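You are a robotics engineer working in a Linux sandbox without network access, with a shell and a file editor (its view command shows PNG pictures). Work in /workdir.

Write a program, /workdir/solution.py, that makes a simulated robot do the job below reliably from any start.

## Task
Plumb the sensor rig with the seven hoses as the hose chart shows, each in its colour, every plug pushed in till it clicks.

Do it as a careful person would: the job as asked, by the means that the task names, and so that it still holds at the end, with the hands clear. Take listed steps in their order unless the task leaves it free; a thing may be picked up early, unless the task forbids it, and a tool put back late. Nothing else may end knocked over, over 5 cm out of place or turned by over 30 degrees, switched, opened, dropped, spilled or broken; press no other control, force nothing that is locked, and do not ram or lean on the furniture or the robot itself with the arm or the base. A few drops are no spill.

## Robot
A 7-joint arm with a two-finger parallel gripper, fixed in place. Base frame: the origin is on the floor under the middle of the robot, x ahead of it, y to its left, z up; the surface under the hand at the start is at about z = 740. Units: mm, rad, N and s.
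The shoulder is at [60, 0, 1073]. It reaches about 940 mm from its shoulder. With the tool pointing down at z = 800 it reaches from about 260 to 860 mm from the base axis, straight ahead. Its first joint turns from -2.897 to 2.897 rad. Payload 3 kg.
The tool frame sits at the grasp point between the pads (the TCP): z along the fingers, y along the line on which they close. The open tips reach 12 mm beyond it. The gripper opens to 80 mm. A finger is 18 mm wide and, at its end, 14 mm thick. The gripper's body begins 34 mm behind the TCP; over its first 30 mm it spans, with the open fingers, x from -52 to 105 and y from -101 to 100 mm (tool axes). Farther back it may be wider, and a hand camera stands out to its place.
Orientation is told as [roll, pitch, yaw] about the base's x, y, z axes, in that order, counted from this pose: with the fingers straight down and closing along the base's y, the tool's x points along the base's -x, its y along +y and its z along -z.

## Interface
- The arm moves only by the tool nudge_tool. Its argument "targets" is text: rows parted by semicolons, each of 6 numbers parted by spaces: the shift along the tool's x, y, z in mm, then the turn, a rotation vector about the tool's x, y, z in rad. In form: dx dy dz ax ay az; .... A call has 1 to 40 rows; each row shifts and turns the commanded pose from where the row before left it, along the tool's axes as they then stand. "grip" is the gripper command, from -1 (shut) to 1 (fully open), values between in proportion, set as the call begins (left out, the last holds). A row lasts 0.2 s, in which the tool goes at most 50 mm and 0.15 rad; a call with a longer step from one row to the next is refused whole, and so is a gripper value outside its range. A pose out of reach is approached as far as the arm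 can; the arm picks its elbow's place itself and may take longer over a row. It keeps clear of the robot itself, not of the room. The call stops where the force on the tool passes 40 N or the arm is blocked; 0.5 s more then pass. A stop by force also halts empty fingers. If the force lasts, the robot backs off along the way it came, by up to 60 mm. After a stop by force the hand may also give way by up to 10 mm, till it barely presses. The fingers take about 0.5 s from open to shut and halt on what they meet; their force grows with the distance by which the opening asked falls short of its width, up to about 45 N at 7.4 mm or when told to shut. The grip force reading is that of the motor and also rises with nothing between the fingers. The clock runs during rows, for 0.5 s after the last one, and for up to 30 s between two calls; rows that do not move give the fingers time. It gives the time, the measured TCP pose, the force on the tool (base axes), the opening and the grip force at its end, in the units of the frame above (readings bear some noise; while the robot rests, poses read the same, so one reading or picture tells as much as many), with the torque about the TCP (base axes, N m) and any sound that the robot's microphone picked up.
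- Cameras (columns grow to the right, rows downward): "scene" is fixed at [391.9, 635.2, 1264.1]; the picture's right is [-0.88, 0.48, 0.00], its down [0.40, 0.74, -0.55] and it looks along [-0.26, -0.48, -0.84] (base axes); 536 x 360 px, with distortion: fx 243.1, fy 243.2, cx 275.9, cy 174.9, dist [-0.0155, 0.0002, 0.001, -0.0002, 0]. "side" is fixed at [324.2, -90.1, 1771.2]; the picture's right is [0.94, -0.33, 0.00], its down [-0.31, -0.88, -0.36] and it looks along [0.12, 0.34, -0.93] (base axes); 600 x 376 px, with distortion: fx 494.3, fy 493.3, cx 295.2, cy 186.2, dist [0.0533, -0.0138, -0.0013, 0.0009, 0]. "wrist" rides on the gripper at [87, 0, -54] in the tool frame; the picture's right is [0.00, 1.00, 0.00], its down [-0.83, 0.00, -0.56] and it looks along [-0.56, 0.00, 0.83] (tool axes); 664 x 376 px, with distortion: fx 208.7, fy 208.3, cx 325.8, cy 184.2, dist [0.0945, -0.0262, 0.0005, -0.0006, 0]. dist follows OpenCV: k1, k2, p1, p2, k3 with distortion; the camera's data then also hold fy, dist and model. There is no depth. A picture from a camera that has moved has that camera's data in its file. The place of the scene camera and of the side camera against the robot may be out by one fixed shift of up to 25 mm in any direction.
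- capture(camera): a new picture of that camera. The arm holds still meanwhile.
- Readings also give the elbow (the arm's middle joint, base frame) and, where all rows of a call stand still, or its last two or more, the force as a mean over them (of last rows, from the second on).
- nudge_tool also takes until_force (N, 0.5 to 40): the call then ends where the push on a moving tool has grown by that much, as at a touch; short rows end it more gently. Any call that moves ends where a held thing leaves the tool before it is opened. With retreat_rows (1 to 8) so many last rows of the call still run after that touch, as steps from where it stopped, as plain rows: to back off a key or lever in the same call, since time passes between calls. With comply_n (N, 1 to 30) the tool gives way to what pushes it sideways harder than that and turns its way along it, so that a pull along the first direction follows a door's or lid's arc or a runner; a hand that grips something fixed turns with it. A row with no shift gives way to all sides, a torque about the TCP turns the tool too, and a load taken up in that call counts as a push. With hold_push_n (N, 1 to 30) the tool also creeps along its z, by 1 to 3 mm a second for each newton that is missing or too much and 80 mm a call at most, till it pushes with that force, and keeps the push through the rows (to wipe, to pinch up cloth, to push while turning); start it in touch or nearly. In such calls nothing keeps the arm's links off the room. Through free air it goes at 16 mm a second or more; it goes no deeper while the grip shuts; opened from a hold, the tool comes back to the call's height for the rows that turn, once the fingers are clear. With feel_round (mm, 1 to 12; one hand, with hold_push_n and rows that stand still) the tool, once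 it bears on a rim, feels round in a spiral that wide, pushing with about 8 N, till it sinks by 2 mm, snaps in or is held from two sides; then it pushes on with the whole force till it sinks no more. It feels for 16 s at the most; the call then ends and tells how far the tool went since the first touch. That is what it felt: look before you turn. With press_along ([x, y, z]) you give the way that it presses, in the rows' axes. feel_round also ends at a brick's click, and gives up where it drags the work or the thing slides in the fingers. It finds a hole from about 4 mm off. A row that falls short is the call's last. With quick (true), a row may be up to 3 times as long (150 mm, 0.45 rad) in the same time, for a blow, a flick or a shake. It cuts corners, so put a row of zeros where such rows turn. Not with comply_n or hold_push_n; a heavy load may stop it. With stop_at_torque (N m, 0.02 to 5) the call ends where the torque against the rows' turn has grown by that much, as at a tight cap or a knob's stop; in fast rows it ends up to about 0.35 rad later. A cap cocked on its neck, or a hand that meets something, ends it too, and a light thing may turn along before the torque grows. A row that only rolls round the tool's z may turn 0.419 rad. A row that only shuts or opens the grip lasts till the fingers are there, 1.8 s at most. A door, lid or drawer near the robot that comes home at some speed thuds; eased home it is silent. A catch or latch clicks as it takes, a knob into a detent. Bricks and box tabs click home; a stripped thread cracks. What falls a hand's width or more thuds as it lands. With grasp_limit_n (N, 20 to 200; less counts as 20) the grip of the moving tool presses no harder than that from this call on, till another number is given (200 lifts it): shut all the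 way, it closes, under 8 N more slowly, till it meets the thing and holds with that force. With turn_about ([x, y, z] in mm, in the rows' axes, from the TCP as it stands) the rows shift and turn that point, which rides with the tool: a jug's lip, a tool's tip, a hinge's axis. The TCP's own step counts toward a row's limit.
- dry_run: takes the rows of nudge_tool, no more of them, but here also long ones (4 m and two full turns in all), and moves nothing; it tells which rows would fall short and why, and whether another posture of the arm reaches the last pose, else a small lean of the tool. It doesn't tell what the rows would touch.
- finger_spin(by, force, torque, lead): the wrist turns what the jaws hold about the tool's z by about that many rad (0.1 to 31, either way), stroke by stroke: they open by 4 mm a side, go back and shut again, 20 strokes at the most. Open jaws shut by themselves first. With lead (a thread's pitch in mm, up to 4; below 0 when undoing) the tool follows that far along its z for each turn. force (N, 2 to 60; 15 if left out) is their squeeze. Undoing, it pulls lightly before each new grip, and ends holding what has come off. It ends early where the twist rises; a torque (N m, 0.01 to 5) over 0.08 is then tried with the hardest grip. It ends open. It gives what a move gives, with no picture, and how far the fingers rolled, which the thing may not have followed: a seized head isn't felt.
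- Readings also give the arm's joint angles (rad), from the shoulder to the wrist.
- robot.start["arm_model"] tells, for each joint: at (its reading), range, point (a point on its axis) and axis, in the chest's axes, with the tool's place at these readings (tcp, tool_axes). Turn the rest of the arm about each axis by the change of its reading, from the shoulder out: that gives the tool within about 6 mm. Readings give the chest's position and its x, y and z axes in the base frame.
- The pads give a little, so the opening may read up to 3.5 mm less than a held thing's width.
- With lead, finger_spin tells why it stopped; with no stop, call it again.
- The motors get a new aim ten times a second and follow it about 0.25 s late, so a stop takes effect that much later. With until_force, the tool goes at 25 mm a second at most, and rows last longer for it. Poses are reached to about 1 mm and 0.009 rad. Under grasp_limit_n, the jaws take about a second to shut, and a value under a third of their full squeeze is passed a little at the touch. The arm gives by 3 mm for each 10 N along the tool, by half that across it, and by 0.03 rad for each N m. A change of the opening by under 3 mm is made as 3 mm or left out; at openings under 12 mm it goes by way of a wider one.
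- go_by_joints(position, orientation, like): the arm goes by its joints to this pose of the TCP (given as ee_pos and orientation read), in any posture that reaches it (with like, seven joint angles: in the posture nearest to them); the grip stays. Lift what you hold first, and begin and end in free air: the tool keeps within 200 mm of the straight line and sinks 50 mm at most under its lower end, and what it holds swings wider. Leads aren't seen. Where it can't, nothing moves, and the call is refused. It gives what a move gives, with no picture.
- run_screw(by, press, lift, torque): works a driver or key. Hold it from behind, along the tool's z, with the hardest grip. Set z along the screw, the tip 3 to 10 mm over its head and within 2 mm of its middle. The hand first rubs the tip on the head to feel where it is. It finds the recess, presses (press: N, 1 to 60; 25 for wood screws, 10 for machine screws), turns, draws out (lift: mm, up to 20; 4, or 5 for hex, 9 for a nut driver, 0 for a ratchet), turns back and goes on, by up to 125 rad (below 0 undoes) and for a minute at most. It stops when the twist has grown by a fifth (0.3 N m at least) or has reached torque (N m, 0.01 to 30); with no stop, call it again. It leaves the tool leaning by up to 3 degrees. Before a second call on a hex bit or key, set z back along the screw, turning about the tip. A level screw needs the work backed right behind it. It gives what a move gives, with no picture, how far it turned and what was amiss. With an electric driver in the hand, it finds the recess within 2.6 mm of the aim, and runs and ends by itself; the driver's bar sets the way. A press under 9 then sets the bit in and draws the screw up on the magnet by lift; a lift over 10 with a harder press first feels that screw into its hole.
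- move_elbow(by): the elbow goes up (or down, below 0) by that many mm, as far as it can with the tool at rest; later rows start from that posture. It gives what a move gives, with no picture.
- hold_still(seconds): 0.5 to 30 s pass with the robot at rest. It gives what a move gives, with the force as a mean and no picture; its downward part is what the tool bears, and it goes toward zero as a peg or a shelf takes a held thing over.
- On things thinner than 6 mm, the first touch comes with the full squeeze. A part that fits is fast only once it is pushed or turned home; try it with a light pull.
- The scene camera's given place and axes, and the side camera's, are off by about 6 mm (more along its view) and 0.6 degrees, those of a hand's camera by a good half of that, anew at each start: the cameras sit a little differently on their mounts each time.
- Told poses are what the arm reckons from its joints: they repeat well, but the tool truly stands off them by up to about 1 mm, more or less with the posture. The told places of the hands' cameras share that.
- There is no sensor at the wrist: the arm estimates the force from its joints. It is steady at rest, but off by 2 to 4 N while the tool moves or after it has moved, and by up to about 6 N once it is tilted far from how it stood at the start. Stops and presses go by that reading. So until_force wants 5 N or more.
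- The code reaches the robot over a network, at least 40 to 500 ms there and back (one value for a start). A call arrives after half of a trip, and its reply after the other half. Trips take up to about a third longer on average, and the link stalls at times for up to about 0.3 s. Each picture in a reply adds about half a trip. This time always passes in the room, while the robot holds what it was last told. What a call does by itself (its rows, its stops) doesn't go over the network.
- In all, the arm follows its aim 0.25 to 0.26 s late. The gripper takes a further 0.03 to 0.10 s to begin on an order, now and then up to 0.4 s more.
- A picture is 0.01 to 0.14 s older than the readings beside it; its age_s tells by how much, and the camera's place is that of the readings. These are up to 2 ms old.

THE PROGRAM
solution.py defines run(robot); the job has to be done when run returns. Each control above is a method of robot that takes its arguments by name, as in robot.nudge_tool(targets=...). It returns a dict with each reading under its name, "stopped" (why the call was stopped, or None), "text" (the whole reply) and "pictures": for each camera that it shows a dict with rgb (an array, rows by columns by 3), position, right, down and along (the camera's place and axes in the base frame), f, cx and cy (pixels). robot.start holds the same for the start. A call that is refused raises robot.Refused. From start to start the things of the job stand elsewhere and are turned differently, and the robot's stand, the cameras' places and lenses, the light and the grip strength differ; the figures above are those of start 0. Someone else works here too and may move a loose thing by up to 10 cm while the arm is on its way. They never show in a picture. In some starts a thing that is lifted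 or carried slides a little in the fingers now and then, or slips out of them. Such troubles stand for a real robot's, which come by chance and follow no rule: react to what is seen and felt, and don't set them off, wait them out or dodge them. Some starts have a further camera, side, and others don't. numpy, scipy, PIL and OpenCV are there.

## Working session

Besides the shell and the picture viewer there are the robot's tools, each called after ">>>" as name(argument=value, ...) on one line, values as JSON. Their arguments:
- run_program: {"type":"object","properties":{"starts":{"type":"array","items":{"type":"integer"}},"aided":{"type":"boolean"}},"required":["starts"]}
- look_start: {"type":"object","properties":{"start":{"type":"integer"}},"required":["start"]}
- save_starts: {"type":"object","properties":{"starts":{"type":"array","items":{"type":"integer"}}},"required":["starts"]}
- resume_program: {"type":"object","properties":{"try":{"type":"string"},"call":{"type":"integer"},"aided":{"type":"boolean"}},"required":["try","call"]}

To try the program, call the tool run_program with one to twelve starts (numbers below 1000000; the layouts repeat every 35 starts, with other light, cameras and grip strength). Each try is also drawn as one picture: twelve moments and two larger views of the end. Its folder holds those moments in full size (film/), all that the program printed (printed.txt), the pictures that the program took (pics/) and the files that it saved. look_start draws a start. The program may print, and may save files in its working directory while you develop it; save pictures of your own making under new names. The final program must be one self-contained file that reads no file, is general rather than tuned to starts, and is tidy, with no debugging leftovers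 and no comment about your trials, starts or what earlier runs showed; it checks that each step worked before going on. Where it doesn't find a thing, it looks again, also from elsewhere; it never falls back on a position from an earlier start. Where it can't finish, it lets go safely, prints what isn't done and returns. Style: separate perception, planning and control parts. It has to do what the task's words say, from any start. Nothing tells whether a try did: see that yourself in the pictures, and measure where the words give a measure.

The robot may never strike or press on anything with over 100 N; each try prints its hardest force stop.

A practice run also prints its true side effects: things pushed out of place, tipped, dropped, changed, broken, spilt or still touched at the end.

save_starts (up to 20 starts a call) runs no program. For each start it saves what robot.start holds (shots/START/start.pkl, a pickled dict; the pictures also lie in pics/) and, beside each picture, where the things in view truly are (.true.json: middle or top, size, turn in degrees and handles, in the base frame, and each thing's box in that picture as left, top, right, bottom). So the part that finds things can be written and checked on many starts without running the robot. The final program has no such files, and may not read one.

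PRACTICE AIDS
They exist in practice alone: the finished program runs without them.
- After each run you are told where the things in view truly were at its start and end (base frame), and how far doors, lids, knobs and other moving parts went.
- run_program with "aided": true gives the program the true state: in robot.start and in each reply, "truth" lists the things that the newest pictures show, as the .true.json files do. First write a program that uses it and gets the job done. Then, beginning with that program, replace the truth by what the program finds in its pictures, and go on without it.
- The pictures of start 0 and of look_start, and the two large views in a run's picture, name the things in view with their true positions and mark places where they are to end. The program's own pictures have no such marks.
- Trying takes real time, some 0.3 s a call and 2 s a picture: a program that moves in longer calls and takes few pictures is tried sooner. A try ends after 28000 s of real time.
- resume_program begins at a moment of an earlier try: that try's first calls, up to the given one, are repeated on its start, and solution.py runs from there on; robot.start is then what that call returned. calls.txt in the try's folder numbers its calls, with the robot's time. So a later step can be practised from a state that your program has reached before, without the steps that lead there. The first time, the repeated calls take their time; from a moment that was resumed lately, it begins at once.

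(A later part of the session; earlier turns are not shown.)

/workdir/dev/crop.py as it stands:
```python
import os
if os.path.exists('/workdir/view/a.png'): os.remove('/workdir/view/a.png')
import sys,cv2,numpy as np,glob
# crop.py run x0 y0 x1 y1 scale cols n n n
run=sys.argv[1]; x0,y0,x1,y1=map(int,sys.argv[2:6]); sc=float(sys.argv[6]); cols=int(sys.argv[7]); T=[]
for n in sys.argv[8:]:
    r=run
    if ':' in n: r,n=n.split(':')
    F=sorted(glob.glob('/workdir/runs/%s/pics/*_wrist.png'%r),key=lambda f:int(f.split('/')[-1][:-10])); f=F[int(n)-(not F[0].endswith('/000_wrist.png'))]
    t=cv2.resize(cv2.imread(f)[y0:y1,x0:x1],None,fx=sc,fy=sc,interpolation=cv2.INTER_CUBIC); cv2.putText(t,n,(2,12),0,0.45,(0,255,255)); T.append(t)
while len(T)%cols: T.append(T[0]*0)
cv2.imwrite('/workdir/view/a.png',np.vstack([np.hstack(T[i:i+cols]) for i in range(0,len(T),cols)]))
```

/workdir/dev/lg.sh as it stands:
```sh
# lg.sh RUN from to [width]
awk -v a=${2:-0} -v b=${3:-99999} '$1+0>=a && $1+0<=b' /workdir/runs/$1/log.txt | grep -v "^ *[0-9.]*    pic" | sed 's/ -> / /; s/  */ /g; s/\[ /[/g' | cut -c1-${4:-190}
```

```bash
cd /workdir; for r in 16 18 20; do echo == $r; grep -B4 -A1 "find_hole failed" runs/026_start$r/log.txt | grep -v " pic [0-9]*$" | cut -c1-200;  grep -B4 "find_hole failed" runs/026_start$r/log.txt | grep sight| cut -c1-200; done
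```

```text
== 16
1405.5    turn_upright None  Hold([-4.6  0.  15.9] 71) ball [-9.3  0.9  5.8] true [-10.2   1.3  22.3] hand [-4.6 -0.4 19. ] tilt 2 F [-1.1 -0.3  0.1] 
1414.4    find_hole failed -0.9 - ball [1.9 0.6 1.1] true [ 1.5  1.3 17.3] hand [-4.1 -0.7 19.1] tilt 1 F [-0.5 -2.2  7.1]
1416.2 insert TROUBLE the port's hole was not found Pose([ 96 -30 107] h200 t20)
1397.9 sight slide 3.1 y -0.0 score 0.26 port 0.82 [1.9 0.7 0. ] pic 159
== 18
 498.7    turn_upright None  Hold([-5.8 -1.2 12.1] 69) ball [-9.  -2.4  6.1] true [-2.  -2.1 26. ] hand [ 0.7 -1.5  9.1] tilt 102 F [-6.8 -4.3 -1.2] 
 506.8    find_hole failed -7.6 - ball [0.3 0.6 3.5] true [ 7.6  0.4 24. ] hand [ 0.8 -1.   8.4] tilt 102 F [-1.4  1.6  0.3]
 508.7 insert TROUBLE the port's hole was not found Pose([  99 -181  109] h160 t20)
--
2151.7    turn_upright None  Hold([-6.2 -0.5 10.8] 73) ball [-12.   -2.4   6.8] F [ 1.2 -1.2 -2.1] 
2160.8    find_hole failed 3.0 - ball [ 0.4 -2.8 -5.9] F [-0.  -1.2  0.9]
2162.7 insert TROUBLE the port's hole was not found Pose([ -33 -186   84] h270 t20)
 489.9 sight slide -0.9 y -1.2 score 0.34 port 0.00 [0. 0. 0.] pic 53
2143.7 sight slide -1.1 y -0.5 score 0.38 port 0.90 [-0.  -2.4  0. ] pic 266
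== 20
2235.9    turn_upright None  Hold([-7.7 -1.7  7.1] 70) ball [-10.2   0.2   7. ] true [-13.2  -2.1  16.1] hand [-7.   0.6 17.8] tilt 13 F [-0.2 -0.8  0.6] 
2269.9    find_hole failed 0.1 0.0 0.4 0.3 0.3 0.1 0.8 0.4 ball [-1.1 -2.8  2.1] true [-6.8 -5.  12.1] hand [-9.7  0.6 17.9] tilt 27 F [ 0.  -0.3  1.7]
2271.8 insert TROUBLE the port's hole was not found Pose([ 98 -30 102] h224 t20)
2222.6 sight slide -6.2 y -1.7 score 0.27 port 0.91 [-0.6  0.9  0. ] pic 321
```

```bash
cd /workdir; cat /tmp/t10.py | head -30; python3 /tmp/t10.py '026_*'
```

```text
import re,glob,sys,collections
R=collections.defaultdict(list)
for f in sorted(glob.glob('/workdir/runs/%s/log.txt'%sys.argv[1])):
    plan=None;port=None;st=0
    for l in open(f):
        l=re.sub(r' +',' ',l).replace('[ ','[')
        m=re.search(r'>> lay_out .*h(\d+) t.*Plug\(\[(\S+) (\S+) \S+\] h(\d+)',l)
        if m: plan=m.groups(); st=1; continue
        m=re.search(r'>> insert \[(\w)',l)
        if m and st==1: port=m[1]; st=2; continue
        if st==2 and 'TROUBLE' in l and 'pick' not in l: st=0
        m=re.search(r'measure Plug\(\[(\S+) (\S+) (\S+)\] h(\d+) r(\S+)\)',l)
        if st==2 and (m or 'pick TROUBLE' in l):
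            R[port].append('%s:i%s (%s %s h%s)>%s'%(f.split('/')[-2][9:],*plan,'(%s %s h%s r%s)'%(m[1],m[2],m[4],m[5].replace('-0','0')) if m else 'X')); st=0
for k,v in R.items(): print(k,'  '.join(v))
G 11:i138 (-1 -328 h240)>(24 -367 h232 r0)  13:i143 (-20 -316 h235)>(21 -364 h229 r0)  14:i136 (59 -351 h257)>(92 -376 h265 r0)  15:i141 (60 -351 h257)>(104 -373 h269 r0)  16:i150 (-12 -321 h237)>(52 -355 h221 r-25)  17:i135 (-14 -320 h237)>(27 -341 h247 r0)  18:i140 (-36 -303 h229)>(13 -338 h242 r0)  20:i138 (-34 -305 h230)>(3 -332 h233 r-7)  21:i139 (4 -330 h242)>(44 -353 h253 r0)  26:i141 (-53 -287 h223)>(58 -249 h190 r-19)  8:i141 (29 -342 h249)>(75 -376 h252 r0)  9:i141 (4 -330 h242)>(69 -360 h231 r-44)  9:i131 (58 -350 h257)>(50 -336 h264 r0)
H 11:i68 (-76 -305 h213)>(-91 -334 h225 r0)  13:i63 (-76 -306 h214)>(-93 -336 h226 r0)  14:i356 (-15 -367 h236)>(42 -254 h303 r-22)  15:i1 (-49 -338 h224)>(83 -261 h240 r-16)  16:i340 (-70 -314 h216)>(36 -240 h265 r-20)  17:i135 (-71 -312 h216)>(16 -351 h207 r0)  18:i160 (12 -382 h244)>(12 -382 h257 r0)  20:i338 (-90 -281 h206)>(6 -250 h274 r-17)  21:i349 (-73 -310 h215)>(16 -246 h284 r-20)  26:i131 (-91 -278 h205)>(-53 -304 h204 r0)  8:i351 (-56 -332 h222)>(30 -258 h294 r-17)  9:i71 (-59 -328 h221)>(-70 -356 h234 r0)
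A 11:i128 (-70 -316 h243)>(5 -265 h203 r-25)  13:i83 (-99 -299 h235)>(-92 -308 h211 r-6)  14:i126 (13 -339 h266)>(18 -298 h221 r-28)  15:i131 (-42 -328 h251)>(13 -278 h209 r-21)  16:i130 (-72 -315 h243)>(-6 -275 h203 r-22)  17:i125 (-93 -303 h237)>(-58 -354 h258 r0)  18:i130 (-68 -317 h244)>(7 -262 h209 r-13)  20:i128 (-95 -302 h236)>(-14 -267 h198 r-19)  21:i129 (-96 -301 h236)>(-13 -261 h195 r-18)  26:i81 (-98 -300 h235)>(-103 -334 h250 r0)  8:i131 (-71 -316 h243)>(2 -268 h203 r-20)  9:i131 (-95 -301 h236)>(-45 -344 h221 r-11)
C 11:i118 (-107 -325 h249)>(-55 -267 h202 r-13)  13:i123 (-128 -316 h244)>(-60 -268 h203 r-19)  14:i126 (13 -335 h281)>(21 -332 h255 r0)  15:i121 (-43 -339 h266)>(-24 -281 h216 r-34)  16:i120 (-119 -320 h246)>(-62 -267 h202 r-25)  17:i115 (-121 -320 h246)>(-67 -268 h200 r-22)  18:i120 (-146 -306 h238)>(-61 -254 h194 r-32)  20:i118 (-143 -308 h239)>(-79 -265 h199 r-20)  21:i119 (-102 -327 h251)>(-54 -267 h208 r-23)  26:i121 (-174 -286 h229)>(-88 -254 h193 r-19)  8:i121 (-75 -335 h258)>(-39 -275 h212 r-23)  9:i121 (-102 -327 h251)>(-57 -279 h207 r-21)
1 11:i318 (-108 208 h129)>(-113 225 h110 r0)  13:i323 (-80 227 h121)>(-83 233 h103 r1)  14:i326 (-104 211 h128)>(-111 220 h105 r0)  15:i321 (-105 210 h128)>(-111 223 h107 r0)  16:i320 (-78 229 h120)>(-81 237 h96 r-14)  17:i325 (-105 210 h129)>(-111 219 h105 r-14)  18:i320 (-82 226 h121)>(-88 232 h100 r0)  18:i320 (-82 226 h121)>(-69 256 h98 r0)  20:i278 (-65 236 h116)>(-66 262 h101 r0)  21:i319 (-112 204 h131)>(-121 221 h110 r0)  26:i271 (-18 252 h103)>(-14 276 h88 r0)  8:i321 (-78 228 h120)>(-85 236 h99 r0)  9:i321 (-74 231 h119)>(-82 234 h95 r-13)
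3 11:i293 (-120 240 h114)>(-134 240 h129 r0)  13:i283 (-80 253 h103)>(-77 266 h82 r-11)  14:i236 (50 242 h68)>(115 235 h41 r0)  15:i241 (70 233 h62)>(107 229 h36 r-25)  15:i291 (-169 210 h128)>(-161 208 h113 r0)  16:i240 (88 223 h57)>X  17:i235 (79 228 h60)>(114 218 h32 r0)  18:i290 (-136 232 h118)>(-197 215 h117 r0)  20:i233 (96 217 h54)>X  21:i239 (82 226 h59)>X  8:i241 (87 223 h57)>X  9:i281 (-74 254 h101)>(-68 265 h76 r-13)
P 11:i223 (-62 186 h141)>(89 187 h143 r-22)  11:i233 (-93 137 h156)>X  13:i223 (-33 215 h130)>(84 179 h157 r-13)  14:i226 (-37 212 h131)>(78 177 h158 r-22)  15:i221 (-29 218 h128)>(67 182 h159 r-6)  16:i220 (-31 217 h129)>(75 179 h158 r-18)  17:i305 (-30 218 h129)>(-43 230 h147 r-11)  18:i300 (-35 214 h130)>(19 236 h127 r0)  21:i9 (-36 212 h131)>(-75 198 h139 r0)  26:i301 (4 240 h118)>(-5 265 h128 r0)  8:i221 (96 266 h93)>(121 198 h130 r16)  9:i221 (-36 212 h131)>(58 186 h158 r-8)
D 18:i80 (-146 -362 h238)>(-69 -340 h174 r0)  21:i109 (-113 -379 h248)>(-74 -310 h206 r0)  26:i71 (-182 -334 h226)>(-175 -336 h198 r0)
E 20:i223 (95 194 h93)>(113 195 h70 r0)
```

```bash
cd /workdir; for r in runs/026_*; do python3 dev/sm.py $(basename $r) | grep "NO" | sed "s/^[^>]*>/$(basename $r | cut -c10-) >/" | cut -c1-200; done; python3 dev/sm.py 026_start9
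```

```text
11 >2 h98 t20 #399 |s-1.9/0.36 k77 ut11 f0.6 1.5 NO10 t6
   750 #426 Pose([32 -30 79] h98 t21) F [2.3, -2.5, 14.8] 12.0 ~t9 NO10 t13
11 >B h258 t20 #537 |s-0.8/0.57 k96 ut12 f0.4 1.8 ~t1 NO10 t2
   985 #569 Pose([27 -185 68] h258 t20) F [-0.2, -2.9, 13.9] 11.8 NO10 t5
   1000 #580 Pose([27 -187 67] h258 t20) F [-1.0, 0.1, 14.6] 12.0 ~t5 NO10 t6
   1022 #595 Pose([27 -181 64] h257 t19) F [6.0, -9.4, 15.3] 12.0 ~t4 NO10 t5
   1043 #610 Pose([26 -186 62] h257 t20) F [0.8, 7.5, 14.9] 12.0 ~t4 NO10 t6
13 >F h133 t20 #104 |s-0.9/0.35 k26 ut6 f-0.9 2.3 NO10 t11
13 >V h123 t20 #208 |s-2.5/0.37 k42 ut4 f-0.7 1.4 NO10 t4
13 >A h83 t20 #267 |s-2.3/0.64 k50 u f-0.9 2.0 NO10
13 >2 h93 t20 #432 |s-0.8/0.55 k75 ut2 f-0.7 2.6 NO10 t3
13 >E h223 t20 #826 |s1.9/0.34 k143 ut11 f1.9 2.0 NO10 t7
   1440 #854 Pose([101 -32 84] h222 t20) F [-0.2, 5.0, 14.7] 11.9 ~t11 NO10 t11
14 >P h226 t20 #748 |s-2.1/0.42 k139 ut4 f-1.8 1.9 NO10 t6
15 >F h141 t20 #100 |s0.5/0.29 k26 ut7 f-0.7 0.5 1.8 NO10 t8
15 >P h221 t20 #854 |s-1.1/0.42 k159 ut4 f-0.9 2.4 NO10 t3
16 >B h250 t20 #546 |s-1.7/0.57 k106 ut5 f-0.5 1.6 NO10 t3
   950 #573 Pose([24 -185 68] h250 t20) F [-3.3, -0.4, 15.5] 11.8 NO10 t1
   964 #584 Pose([23 -185 66] h250 t21) F [1.8, 2.6, 14.5] 11.7 ~t5 NO10 t6
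16 >P h220 t20 #812 |s-0.8/0.43 k151 ut8 f-1.1 2.2 NO10 t10
18 >H h330 t10 #148 |s-0.2/0.43 k34 ut3 f0.8 1.6 NO10 t3
   314 #176 Pose([115 -189 84] h330 t9) F [2.5, 0.5, 14.9] 11.7 ~t6 NO10 t8
   334 #191 Pose([119 -191 83] h330 t10) F [-1.7, 1.1, 14.8] 11.0 ~t8 NO10 t8
   355 #206 Pose([111 -187 78] h330 t9) F [19.1, 10.1, 16.5] 11.7 ~t5 NO1 t5
18 >4 h130 t20 #539 |s-0.2/0.53 k102 u f-0.9 0.2 1.4 NO10 ~ OK1
18 >B h250 t20 #764 |s-0.9/0.54 k138 ut1 f-0.1 1.3 NO10 t1
   1310 #791 Pose([22 -185 68] h250 t20) F [-0.4, -3.3, 14.8] 11.9 ~t4 NO10 t5
   1330 #806 Pose([21 -188 65] h250 t20) F [-0.8, 3.0, 15.3] 11.7 ~t4 NO10 t7
   1350 #821 Pose([22 -183 61] h249 t20) F [11.1, -8.8, 13.3] 11.7 ~t4 NO7 t5
18 >E h220 t20 #1758 |s-1.2/0.37 k365 ut2 f0.2 1.5 NO10 t3
20 >B h258 t20 #544 |s-1.6/0.58 k100 ut1 f-0.4 2.2 NO10 t3
   1010 #574 Pose([27 -183 65] h258 t20) F [0.6, -1.5, 13.5] 11.9 ~t1 NO10 t5
   1030 #589 Pose([25 -187 62] h257 t20) F [-2.9, 3.1, 15.5] 11.6 ~t5 NO10 t6
   1051 #604 Pose([26 -182 59] h257 t20) F [12.6, -6.1, 12.9] 11.6 ~t5 NO3 t3
20 >D h273 t20 #1344 |s-1.4/0.55 k312 u f-0.7 1.8 NO10 ~ OK3
21 >4 h129 t20 #345 |s0.5/0.54 k68 u f1.5 1.5 NO10 ~ OK7
8 >P h221 t20 #850 |s-0.4/0.41 k177 ut7 f-0.5 1.9 NO10 t7
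8 >E h221 t20 #905 |s-2.7/0.30 k185 ut6 f-0.0 2.0 NO10 t9
9 >2 h101 t20 #541 |s-0.9/0.44 k104 ut1 f-0.9 1.6 NO10 t1
   913 #569 Pose([31 -29 80] h101 t21) F [3.7, 0.2, 13.4] 11.9 ~t4 NO10 t6
026_start9
67 [-14 -271 16] h85 p-0.3 >G h141 t20 #54 |s0.1/0.45 k18 ut0 f0.3 0.0 2.1 OK6
150 [69 -360 16] h231 r-44(3) p-2.5 p-1.8
   166 plan_set_down Plug([10 -311 14] h241 r0)
205 [114 -280 16] h87 r24
   209 caught Pose([112 -288 41] h62 t-66) F [3.5 0.8 7. ]
   209 pick TROUBLE something lies over the plug Pose([112 -288 41] h62 t-66)
241 [114 -279 18] h88 r23
   245 caught Pose([111 -288 39] h62 t-64) F [4.9 1.9 4.1]
   245 pick TROUBLE something lies over the plug Pose([111 -288 39] h62 t-64)
   268 pick TROUBLE the plug cannot be reached Pose([120 -236 207] h145 t-12)
   294 #186 Pose([101 -130 95] h131 t20) F [0.3, 0.8, 2.2] 11.9 pop
   294 unplug None >G h131 t20 #192 |s0.8/0.50 k46 ut1 f1.3 0.1 2.3 OK5
365 [50 -336 17] h264(8) p-0.1 >F h141 t20 #239 |s-1.3/0.46 k54 ut1 f-0.6 2.0 OK7
442 [-104 -265 15] h84 p-0.5 >H h71 t15 #289 |s-0.2/0.46 k62 ut1 f-0.1 2.6 OK7
521 [-70 -356 16] h234(3) p-1.8 >V h121 t20 #336 |s-1.9/0.44 k70 ut2 f-0.2 2.5 OK7
597 [100 211 15] h276 p-2.0 p-0.3 >A h131 t20 #390 |s-1.3/0.62 k79 u f-0.4 2.3 OK7
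690 [-45 -344 18] h221 r-11 p-2.8 p0.2 >4 h131 t20 #442 |s-0.1/0.60 k88 u f-0.2 1.8 OK7
766 [-81 190 15] h277 p-1.7 >C h121 t20 #492 |s-2.2/0.59 k96 ut2 f-0.2 2.3 OK7
858 [-57 -279 19] h207 r-21(21) p-1.4 >2 h101 t20 #541 |s-0.9/0.44 k104 ut1 f-0.9 1.6 NO10 t1
   913 #569 Pose([31 -29 80] h101 t21) F [3.7, 0.2, 13.4] 11.9 ~t4 NO10 t6
   933 #584 Pose([30 -26 77] h101 t20) F [7.5, -0.7, 12.2] 11.9 ~t5 OK1
966 [-10 198 15] h276 p-1.4 >1 h321 t20 #617 |s-1.9/0.67 k112 ut0 f0.0 0.0 1.4 OK5
1049 [-82 234 18] h95 r-13(8) p-1.1 >B h251 t20 #665 |s-0.6/0.54 k120 ut2 f-0.4 1.5 OK8
1126 [134 215 15] h276 p-0.6 >3 h281 t20 #716 |s-0.9/0.57 k128 u f-0.1 2.6 OK4
1204 [-68 265 18] h76 r-13 p-0.6 >D h271 t20 #761 |s-0.1/0.64 k136 u f0.1 1.9 OK7
1288 [76 -277 16] h83 p-2.3 p0.5 >P h221 t20 #819 |s-0.1/0.27 k145 ut4 f-1.4 2.4 OK7
1376 [58 186 19] h158 r-8(23) p-2.7 p1.7 >E h221 t20 #869 |s2.6/0.32 k154 ut6 f1.8 1.7 OK7
```

```bash
cd /workdir; cat > /tmp/t20.py <<'E'
import re,glob,sys
for f in sorted(glob.glob('/workdir/runs/%s/log.txt'%sys.argv[1])):
    cur=None;out=[]
    for l in open(f):
        l=re.sub(r' +',' ',l).replace('[ ','[')
        m=re.search(r'>> insert \[(\w).*\] h(\d+)',l)
        if m: cur=[m[1]]; out.append(cur)
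        if cur is None: continue
        m=re.search(r' push (True|False) .*ball \[(\S+) (\S+) (\S+)\](?: true \[(\S+) (\S+) (\S+)\].*tilt (\d+))? F \[(\S+) (\S+) (\S+)\]',l)
        if m: cur.append('%s%d(%s F%.0f,%.0f,%.0f)'%('OK' if m[1]=='True' else 'no',l.count('@'),'%s,%s,%s'%m.group(5,6,7) if m[5] else '',*map(float,m.group(9,10,11))))
    for c in out:
        if len(c)>2: print(f.split('/')[-2][9:],' '.join(c))
E
python3 /tmp/t20.py '026_*'
```

```text
11 2 no10(2.8,0.2,13.8 F-12,4,30) OK8(-2.2,-0.1,10.8 F5,2,24)
11 B no10(0.7,1.4,12.8 F-1,-6,26) no10(1.5,0.9,12.8 F-3,-5,26) no10(-2.1,0.7,12.8 F9,-3,29) no10(1.5,0.9,12.8 F-9,-1,28) no10(-1.2,0.2,12.8 F12,-0,29)
13 F no10(-2.,0.7,15.5 F2,4,28) OK2(1.,0.7,10.5 F4,1,20)
13 A no10( F2,5,28) OK5( F-4,3,20)
13 E no10(1.2,-0.7,14.5 F-3,-5,29) no10(3.2,-0.7,14.5 F-14,-3,28) OK6(0.2,-0.7,11.5 F4,-5,22)
16 B no10(0.4,-0.3,13.3 F1,-8,28) no10(0.8,-1.2,12.3 F-4,-7,27) no10(-0.5,-0.6,12.3 F10,-4,28) OK8(0.8,-1.2,10.3 F-8,-1,23)
20 B no10(-2.1,0.7,12.1 F0,-2,23) no10(0.8,-0.4,12.1 F-7,-4,28) no10(-2.8,-0.,13.1 F9,-2,30) no3(-1.4,0.1,13.1 F-10,-1,28)
8 P no10(-0.9,1.,14.1 F4,-3,28) OK1(2.2,0.5,10.1 F0,-4,19)
8 E no10(-1.7,-0.3,15.1 F1,-5,29) OK3(0.4,-1.,11.1 F-0,-2,23)
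```

```bash
cd /workdir; sh dev/lg.sh 026_start9 0 300 260 | grep -v "push\|turn_up\|find_hole\|sight\|elbow" | cut -c1-260
```

```text
 20.3 loose_plugs [Plug([29 202 14] h276 r-0) Plug([-9 198 14] h276 r-0)]
 20.3 loose_plugs [Plug([-81 189 14] h277 r-0) Plug([-43 194 14] h276 r-0)]
 20.3 loose_plugs [Plug([62 206 14] h277 r-0) Plug([100 211 14] h277 r-0)]
 20.3 loose_plugs [Plug([134 215 14] h276 r-0) Plug([172 219 14] h275 r-0)]
 43.0 loose_plugs [Plug([114 -278 14] h86 r0) Plug([76 -276 14] h85 r0) Plug([-14 -270 14] h87 r0) Plug([-67 -267 14] h86 r0) Plug([-104 -265 14] h86 r0) Plug([24 -273 14] h85 r0)]
 43.0 >> plug_next [white] call 31 q [0.2 0.8 -0.2 1.2 0.1 1.4 -0.1] skew 0.14
 57.3 loose_plugs [Plug([76 -277 14] h84 r0) Plug([115 -279 14] h86 r0) Plug([-14 -271 14] h86 r0) Plug([24 -273 14] h86 r0) Plug([-66 -268 14] h87 r0) Plug([-104 -265 14] h87 r0)]
 67.0 measure Plug([-14 -271 16] h85 r0) true d [-0.8 1.7 -2.1] rise 0 side 1.16 pic 14
 73.7 held slide -0.3 y 0.9 score 0.60 pic 15 hand [-2. -0. 12.1] lean 45
 73.7 pick Plug([-14 -271 16] h85 r0)
 73.7 >> lay_out [Ins(Pose([120 -147 82] h141 t20)) Plug([4 -330 14] h242 r0)] call 49 q [0.1 1. -0.2 1.3 0.7 1.5 0.5] skew 0.14
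 97.2 >> insert [G Ins(Pose([120 -147 82] h141 t20))] call 54 q [0.6 0.4 -0.2 2. -0.1 0.3 0.4] skew 0.13
 137.8 >> plug_next [white] call 83 q [0.6 0.3 -0.2 2.1 -0.1 0.5 0.4] skew 0.15
 141.1 loose_plugs [Plug([68 -362 14] h219 r-0) Plug([114 -278 14] h84 r0) Plug([-104 -264 14] h84 r0) Plug([76 -276 14] h86 r0) Plug([-66 -267 14] h86 r0)]
 150.0 measure Plug([69 -360 16] h231 r-44) true d [0.4 -0.2 1.9] rise 3 side 1.27 pic 22
 162.7 held slide -2.5 y 0.5 score 0.22 pic 23 hand [-4.8 -0.1 10.5] lean 26
 165.9 held slide -1.8 y -1.3 score 0.19 pic 24 hand [-3.7 -0.4 11.7] lean 25
 165.9 pick Plug([69 -360 16] h231 r-44)
 165.9 plan_set_down Plug([10 -311 14] h241 r0)
 165.9 >> carry [Pose([12 -307 24] h241 t-40) [641.7 282.2 799. ]] call 106 q [-0.1 1. 0.3 1.3 -0.4 0.8 -1.8] skew 0.22
 193.3 set_down None
 193.3 >> plug_next [white] call 113 q [0.2 0.4 0.1 1.8 -0.9 1.1 -1.1] skew 0.18
 198.2 loose_plugs [Plug([-104 -264 14] h86 r0) Plug([-66 -266 14] h86 r0) Plug([114 -278 14] h87 r0)]
 205.4 measure Plug([114 -280 16] h87 r24) true d [-0.9 1.2 -1.3] rise 0 side 0.72 pic 28
 209.4 caught Pose([112 -288 41] h62 t-66) F [3.5 0.8 7. ]
 209.4 pick TROUBLE something lies over the plug Pose([112 -288 41] h62 t-66)
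 209.4 plug_next TROUBLE something lies over the plug Pose([112 -288 41] h62 t-66)
 221.9 unfold None
 228.1 inspect lost set() pic 31
 228.1 >> plug_next [white] call 138 q [0.3 0.5 0.2 1.5 -0.1 1.3 0. ] skew 0.16
 231.7 loose_plugs [Plug([-67 -268 14] h86 r0) Plug([114 -280 14] h84 r0)]
 240.9 measure Plug([114 -279 18] h88 r23) true d [-0.8 0.5 -2.5] rise 0 side 0.83 pic 35
 245.4 caught Pose([111 -288 39] h62 t-64) F [4.9 1.9 4.1]
 245.4 pick TROUBLE something lies over the plug Pose([111 -288 39] h62 t-64)
 245.4 plug_next TROUBLE something lies over the plug Pose([111 -288 39] h62 t-64)
 258.1 unfold None
 263.6 inspect lost set() pic 38
 263.6 >> plug_next [white] call 163 q [0.3 0.5 0.2 1.5 -0.1 1.3 0. ] skew 0.15
 267.9 loose_plugs [Plug([-67 -268 14] h86 r0) Plug([248 -289 14] h154 r-0) Plug([114 -280 14] h87 r0)]
 267.9 pick TROUBLE the plug cannot be reached Pose([120 -236 207] h145 t-12)
 267.9 plug_next TROUBLE the plug cannot be reached Pose([120 -236 207] h145 t-12)
 276.5 unfold None
 282.1 inspect lost set() pic 43
 293.8 #186 Pose([101 -130 95] h131 t20) F [0.3, 0.8, 2.2] 11.9 pop 
 293.8 unplug None
 293.8 >> lay_out [Ins(Pose([111 -140 84] h131 t20)) Plug([58 -350 14] h257 r0)] call 187 q [0.5 0.5 -0.1 2.1 -0.4 0.2 0.9] skew 0.03
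```

```bash
cd /workdir; python3 dev/crop.py 026_start9 0 0 664 376 1 2 22 24 25 26
```

```text
(no output)
```

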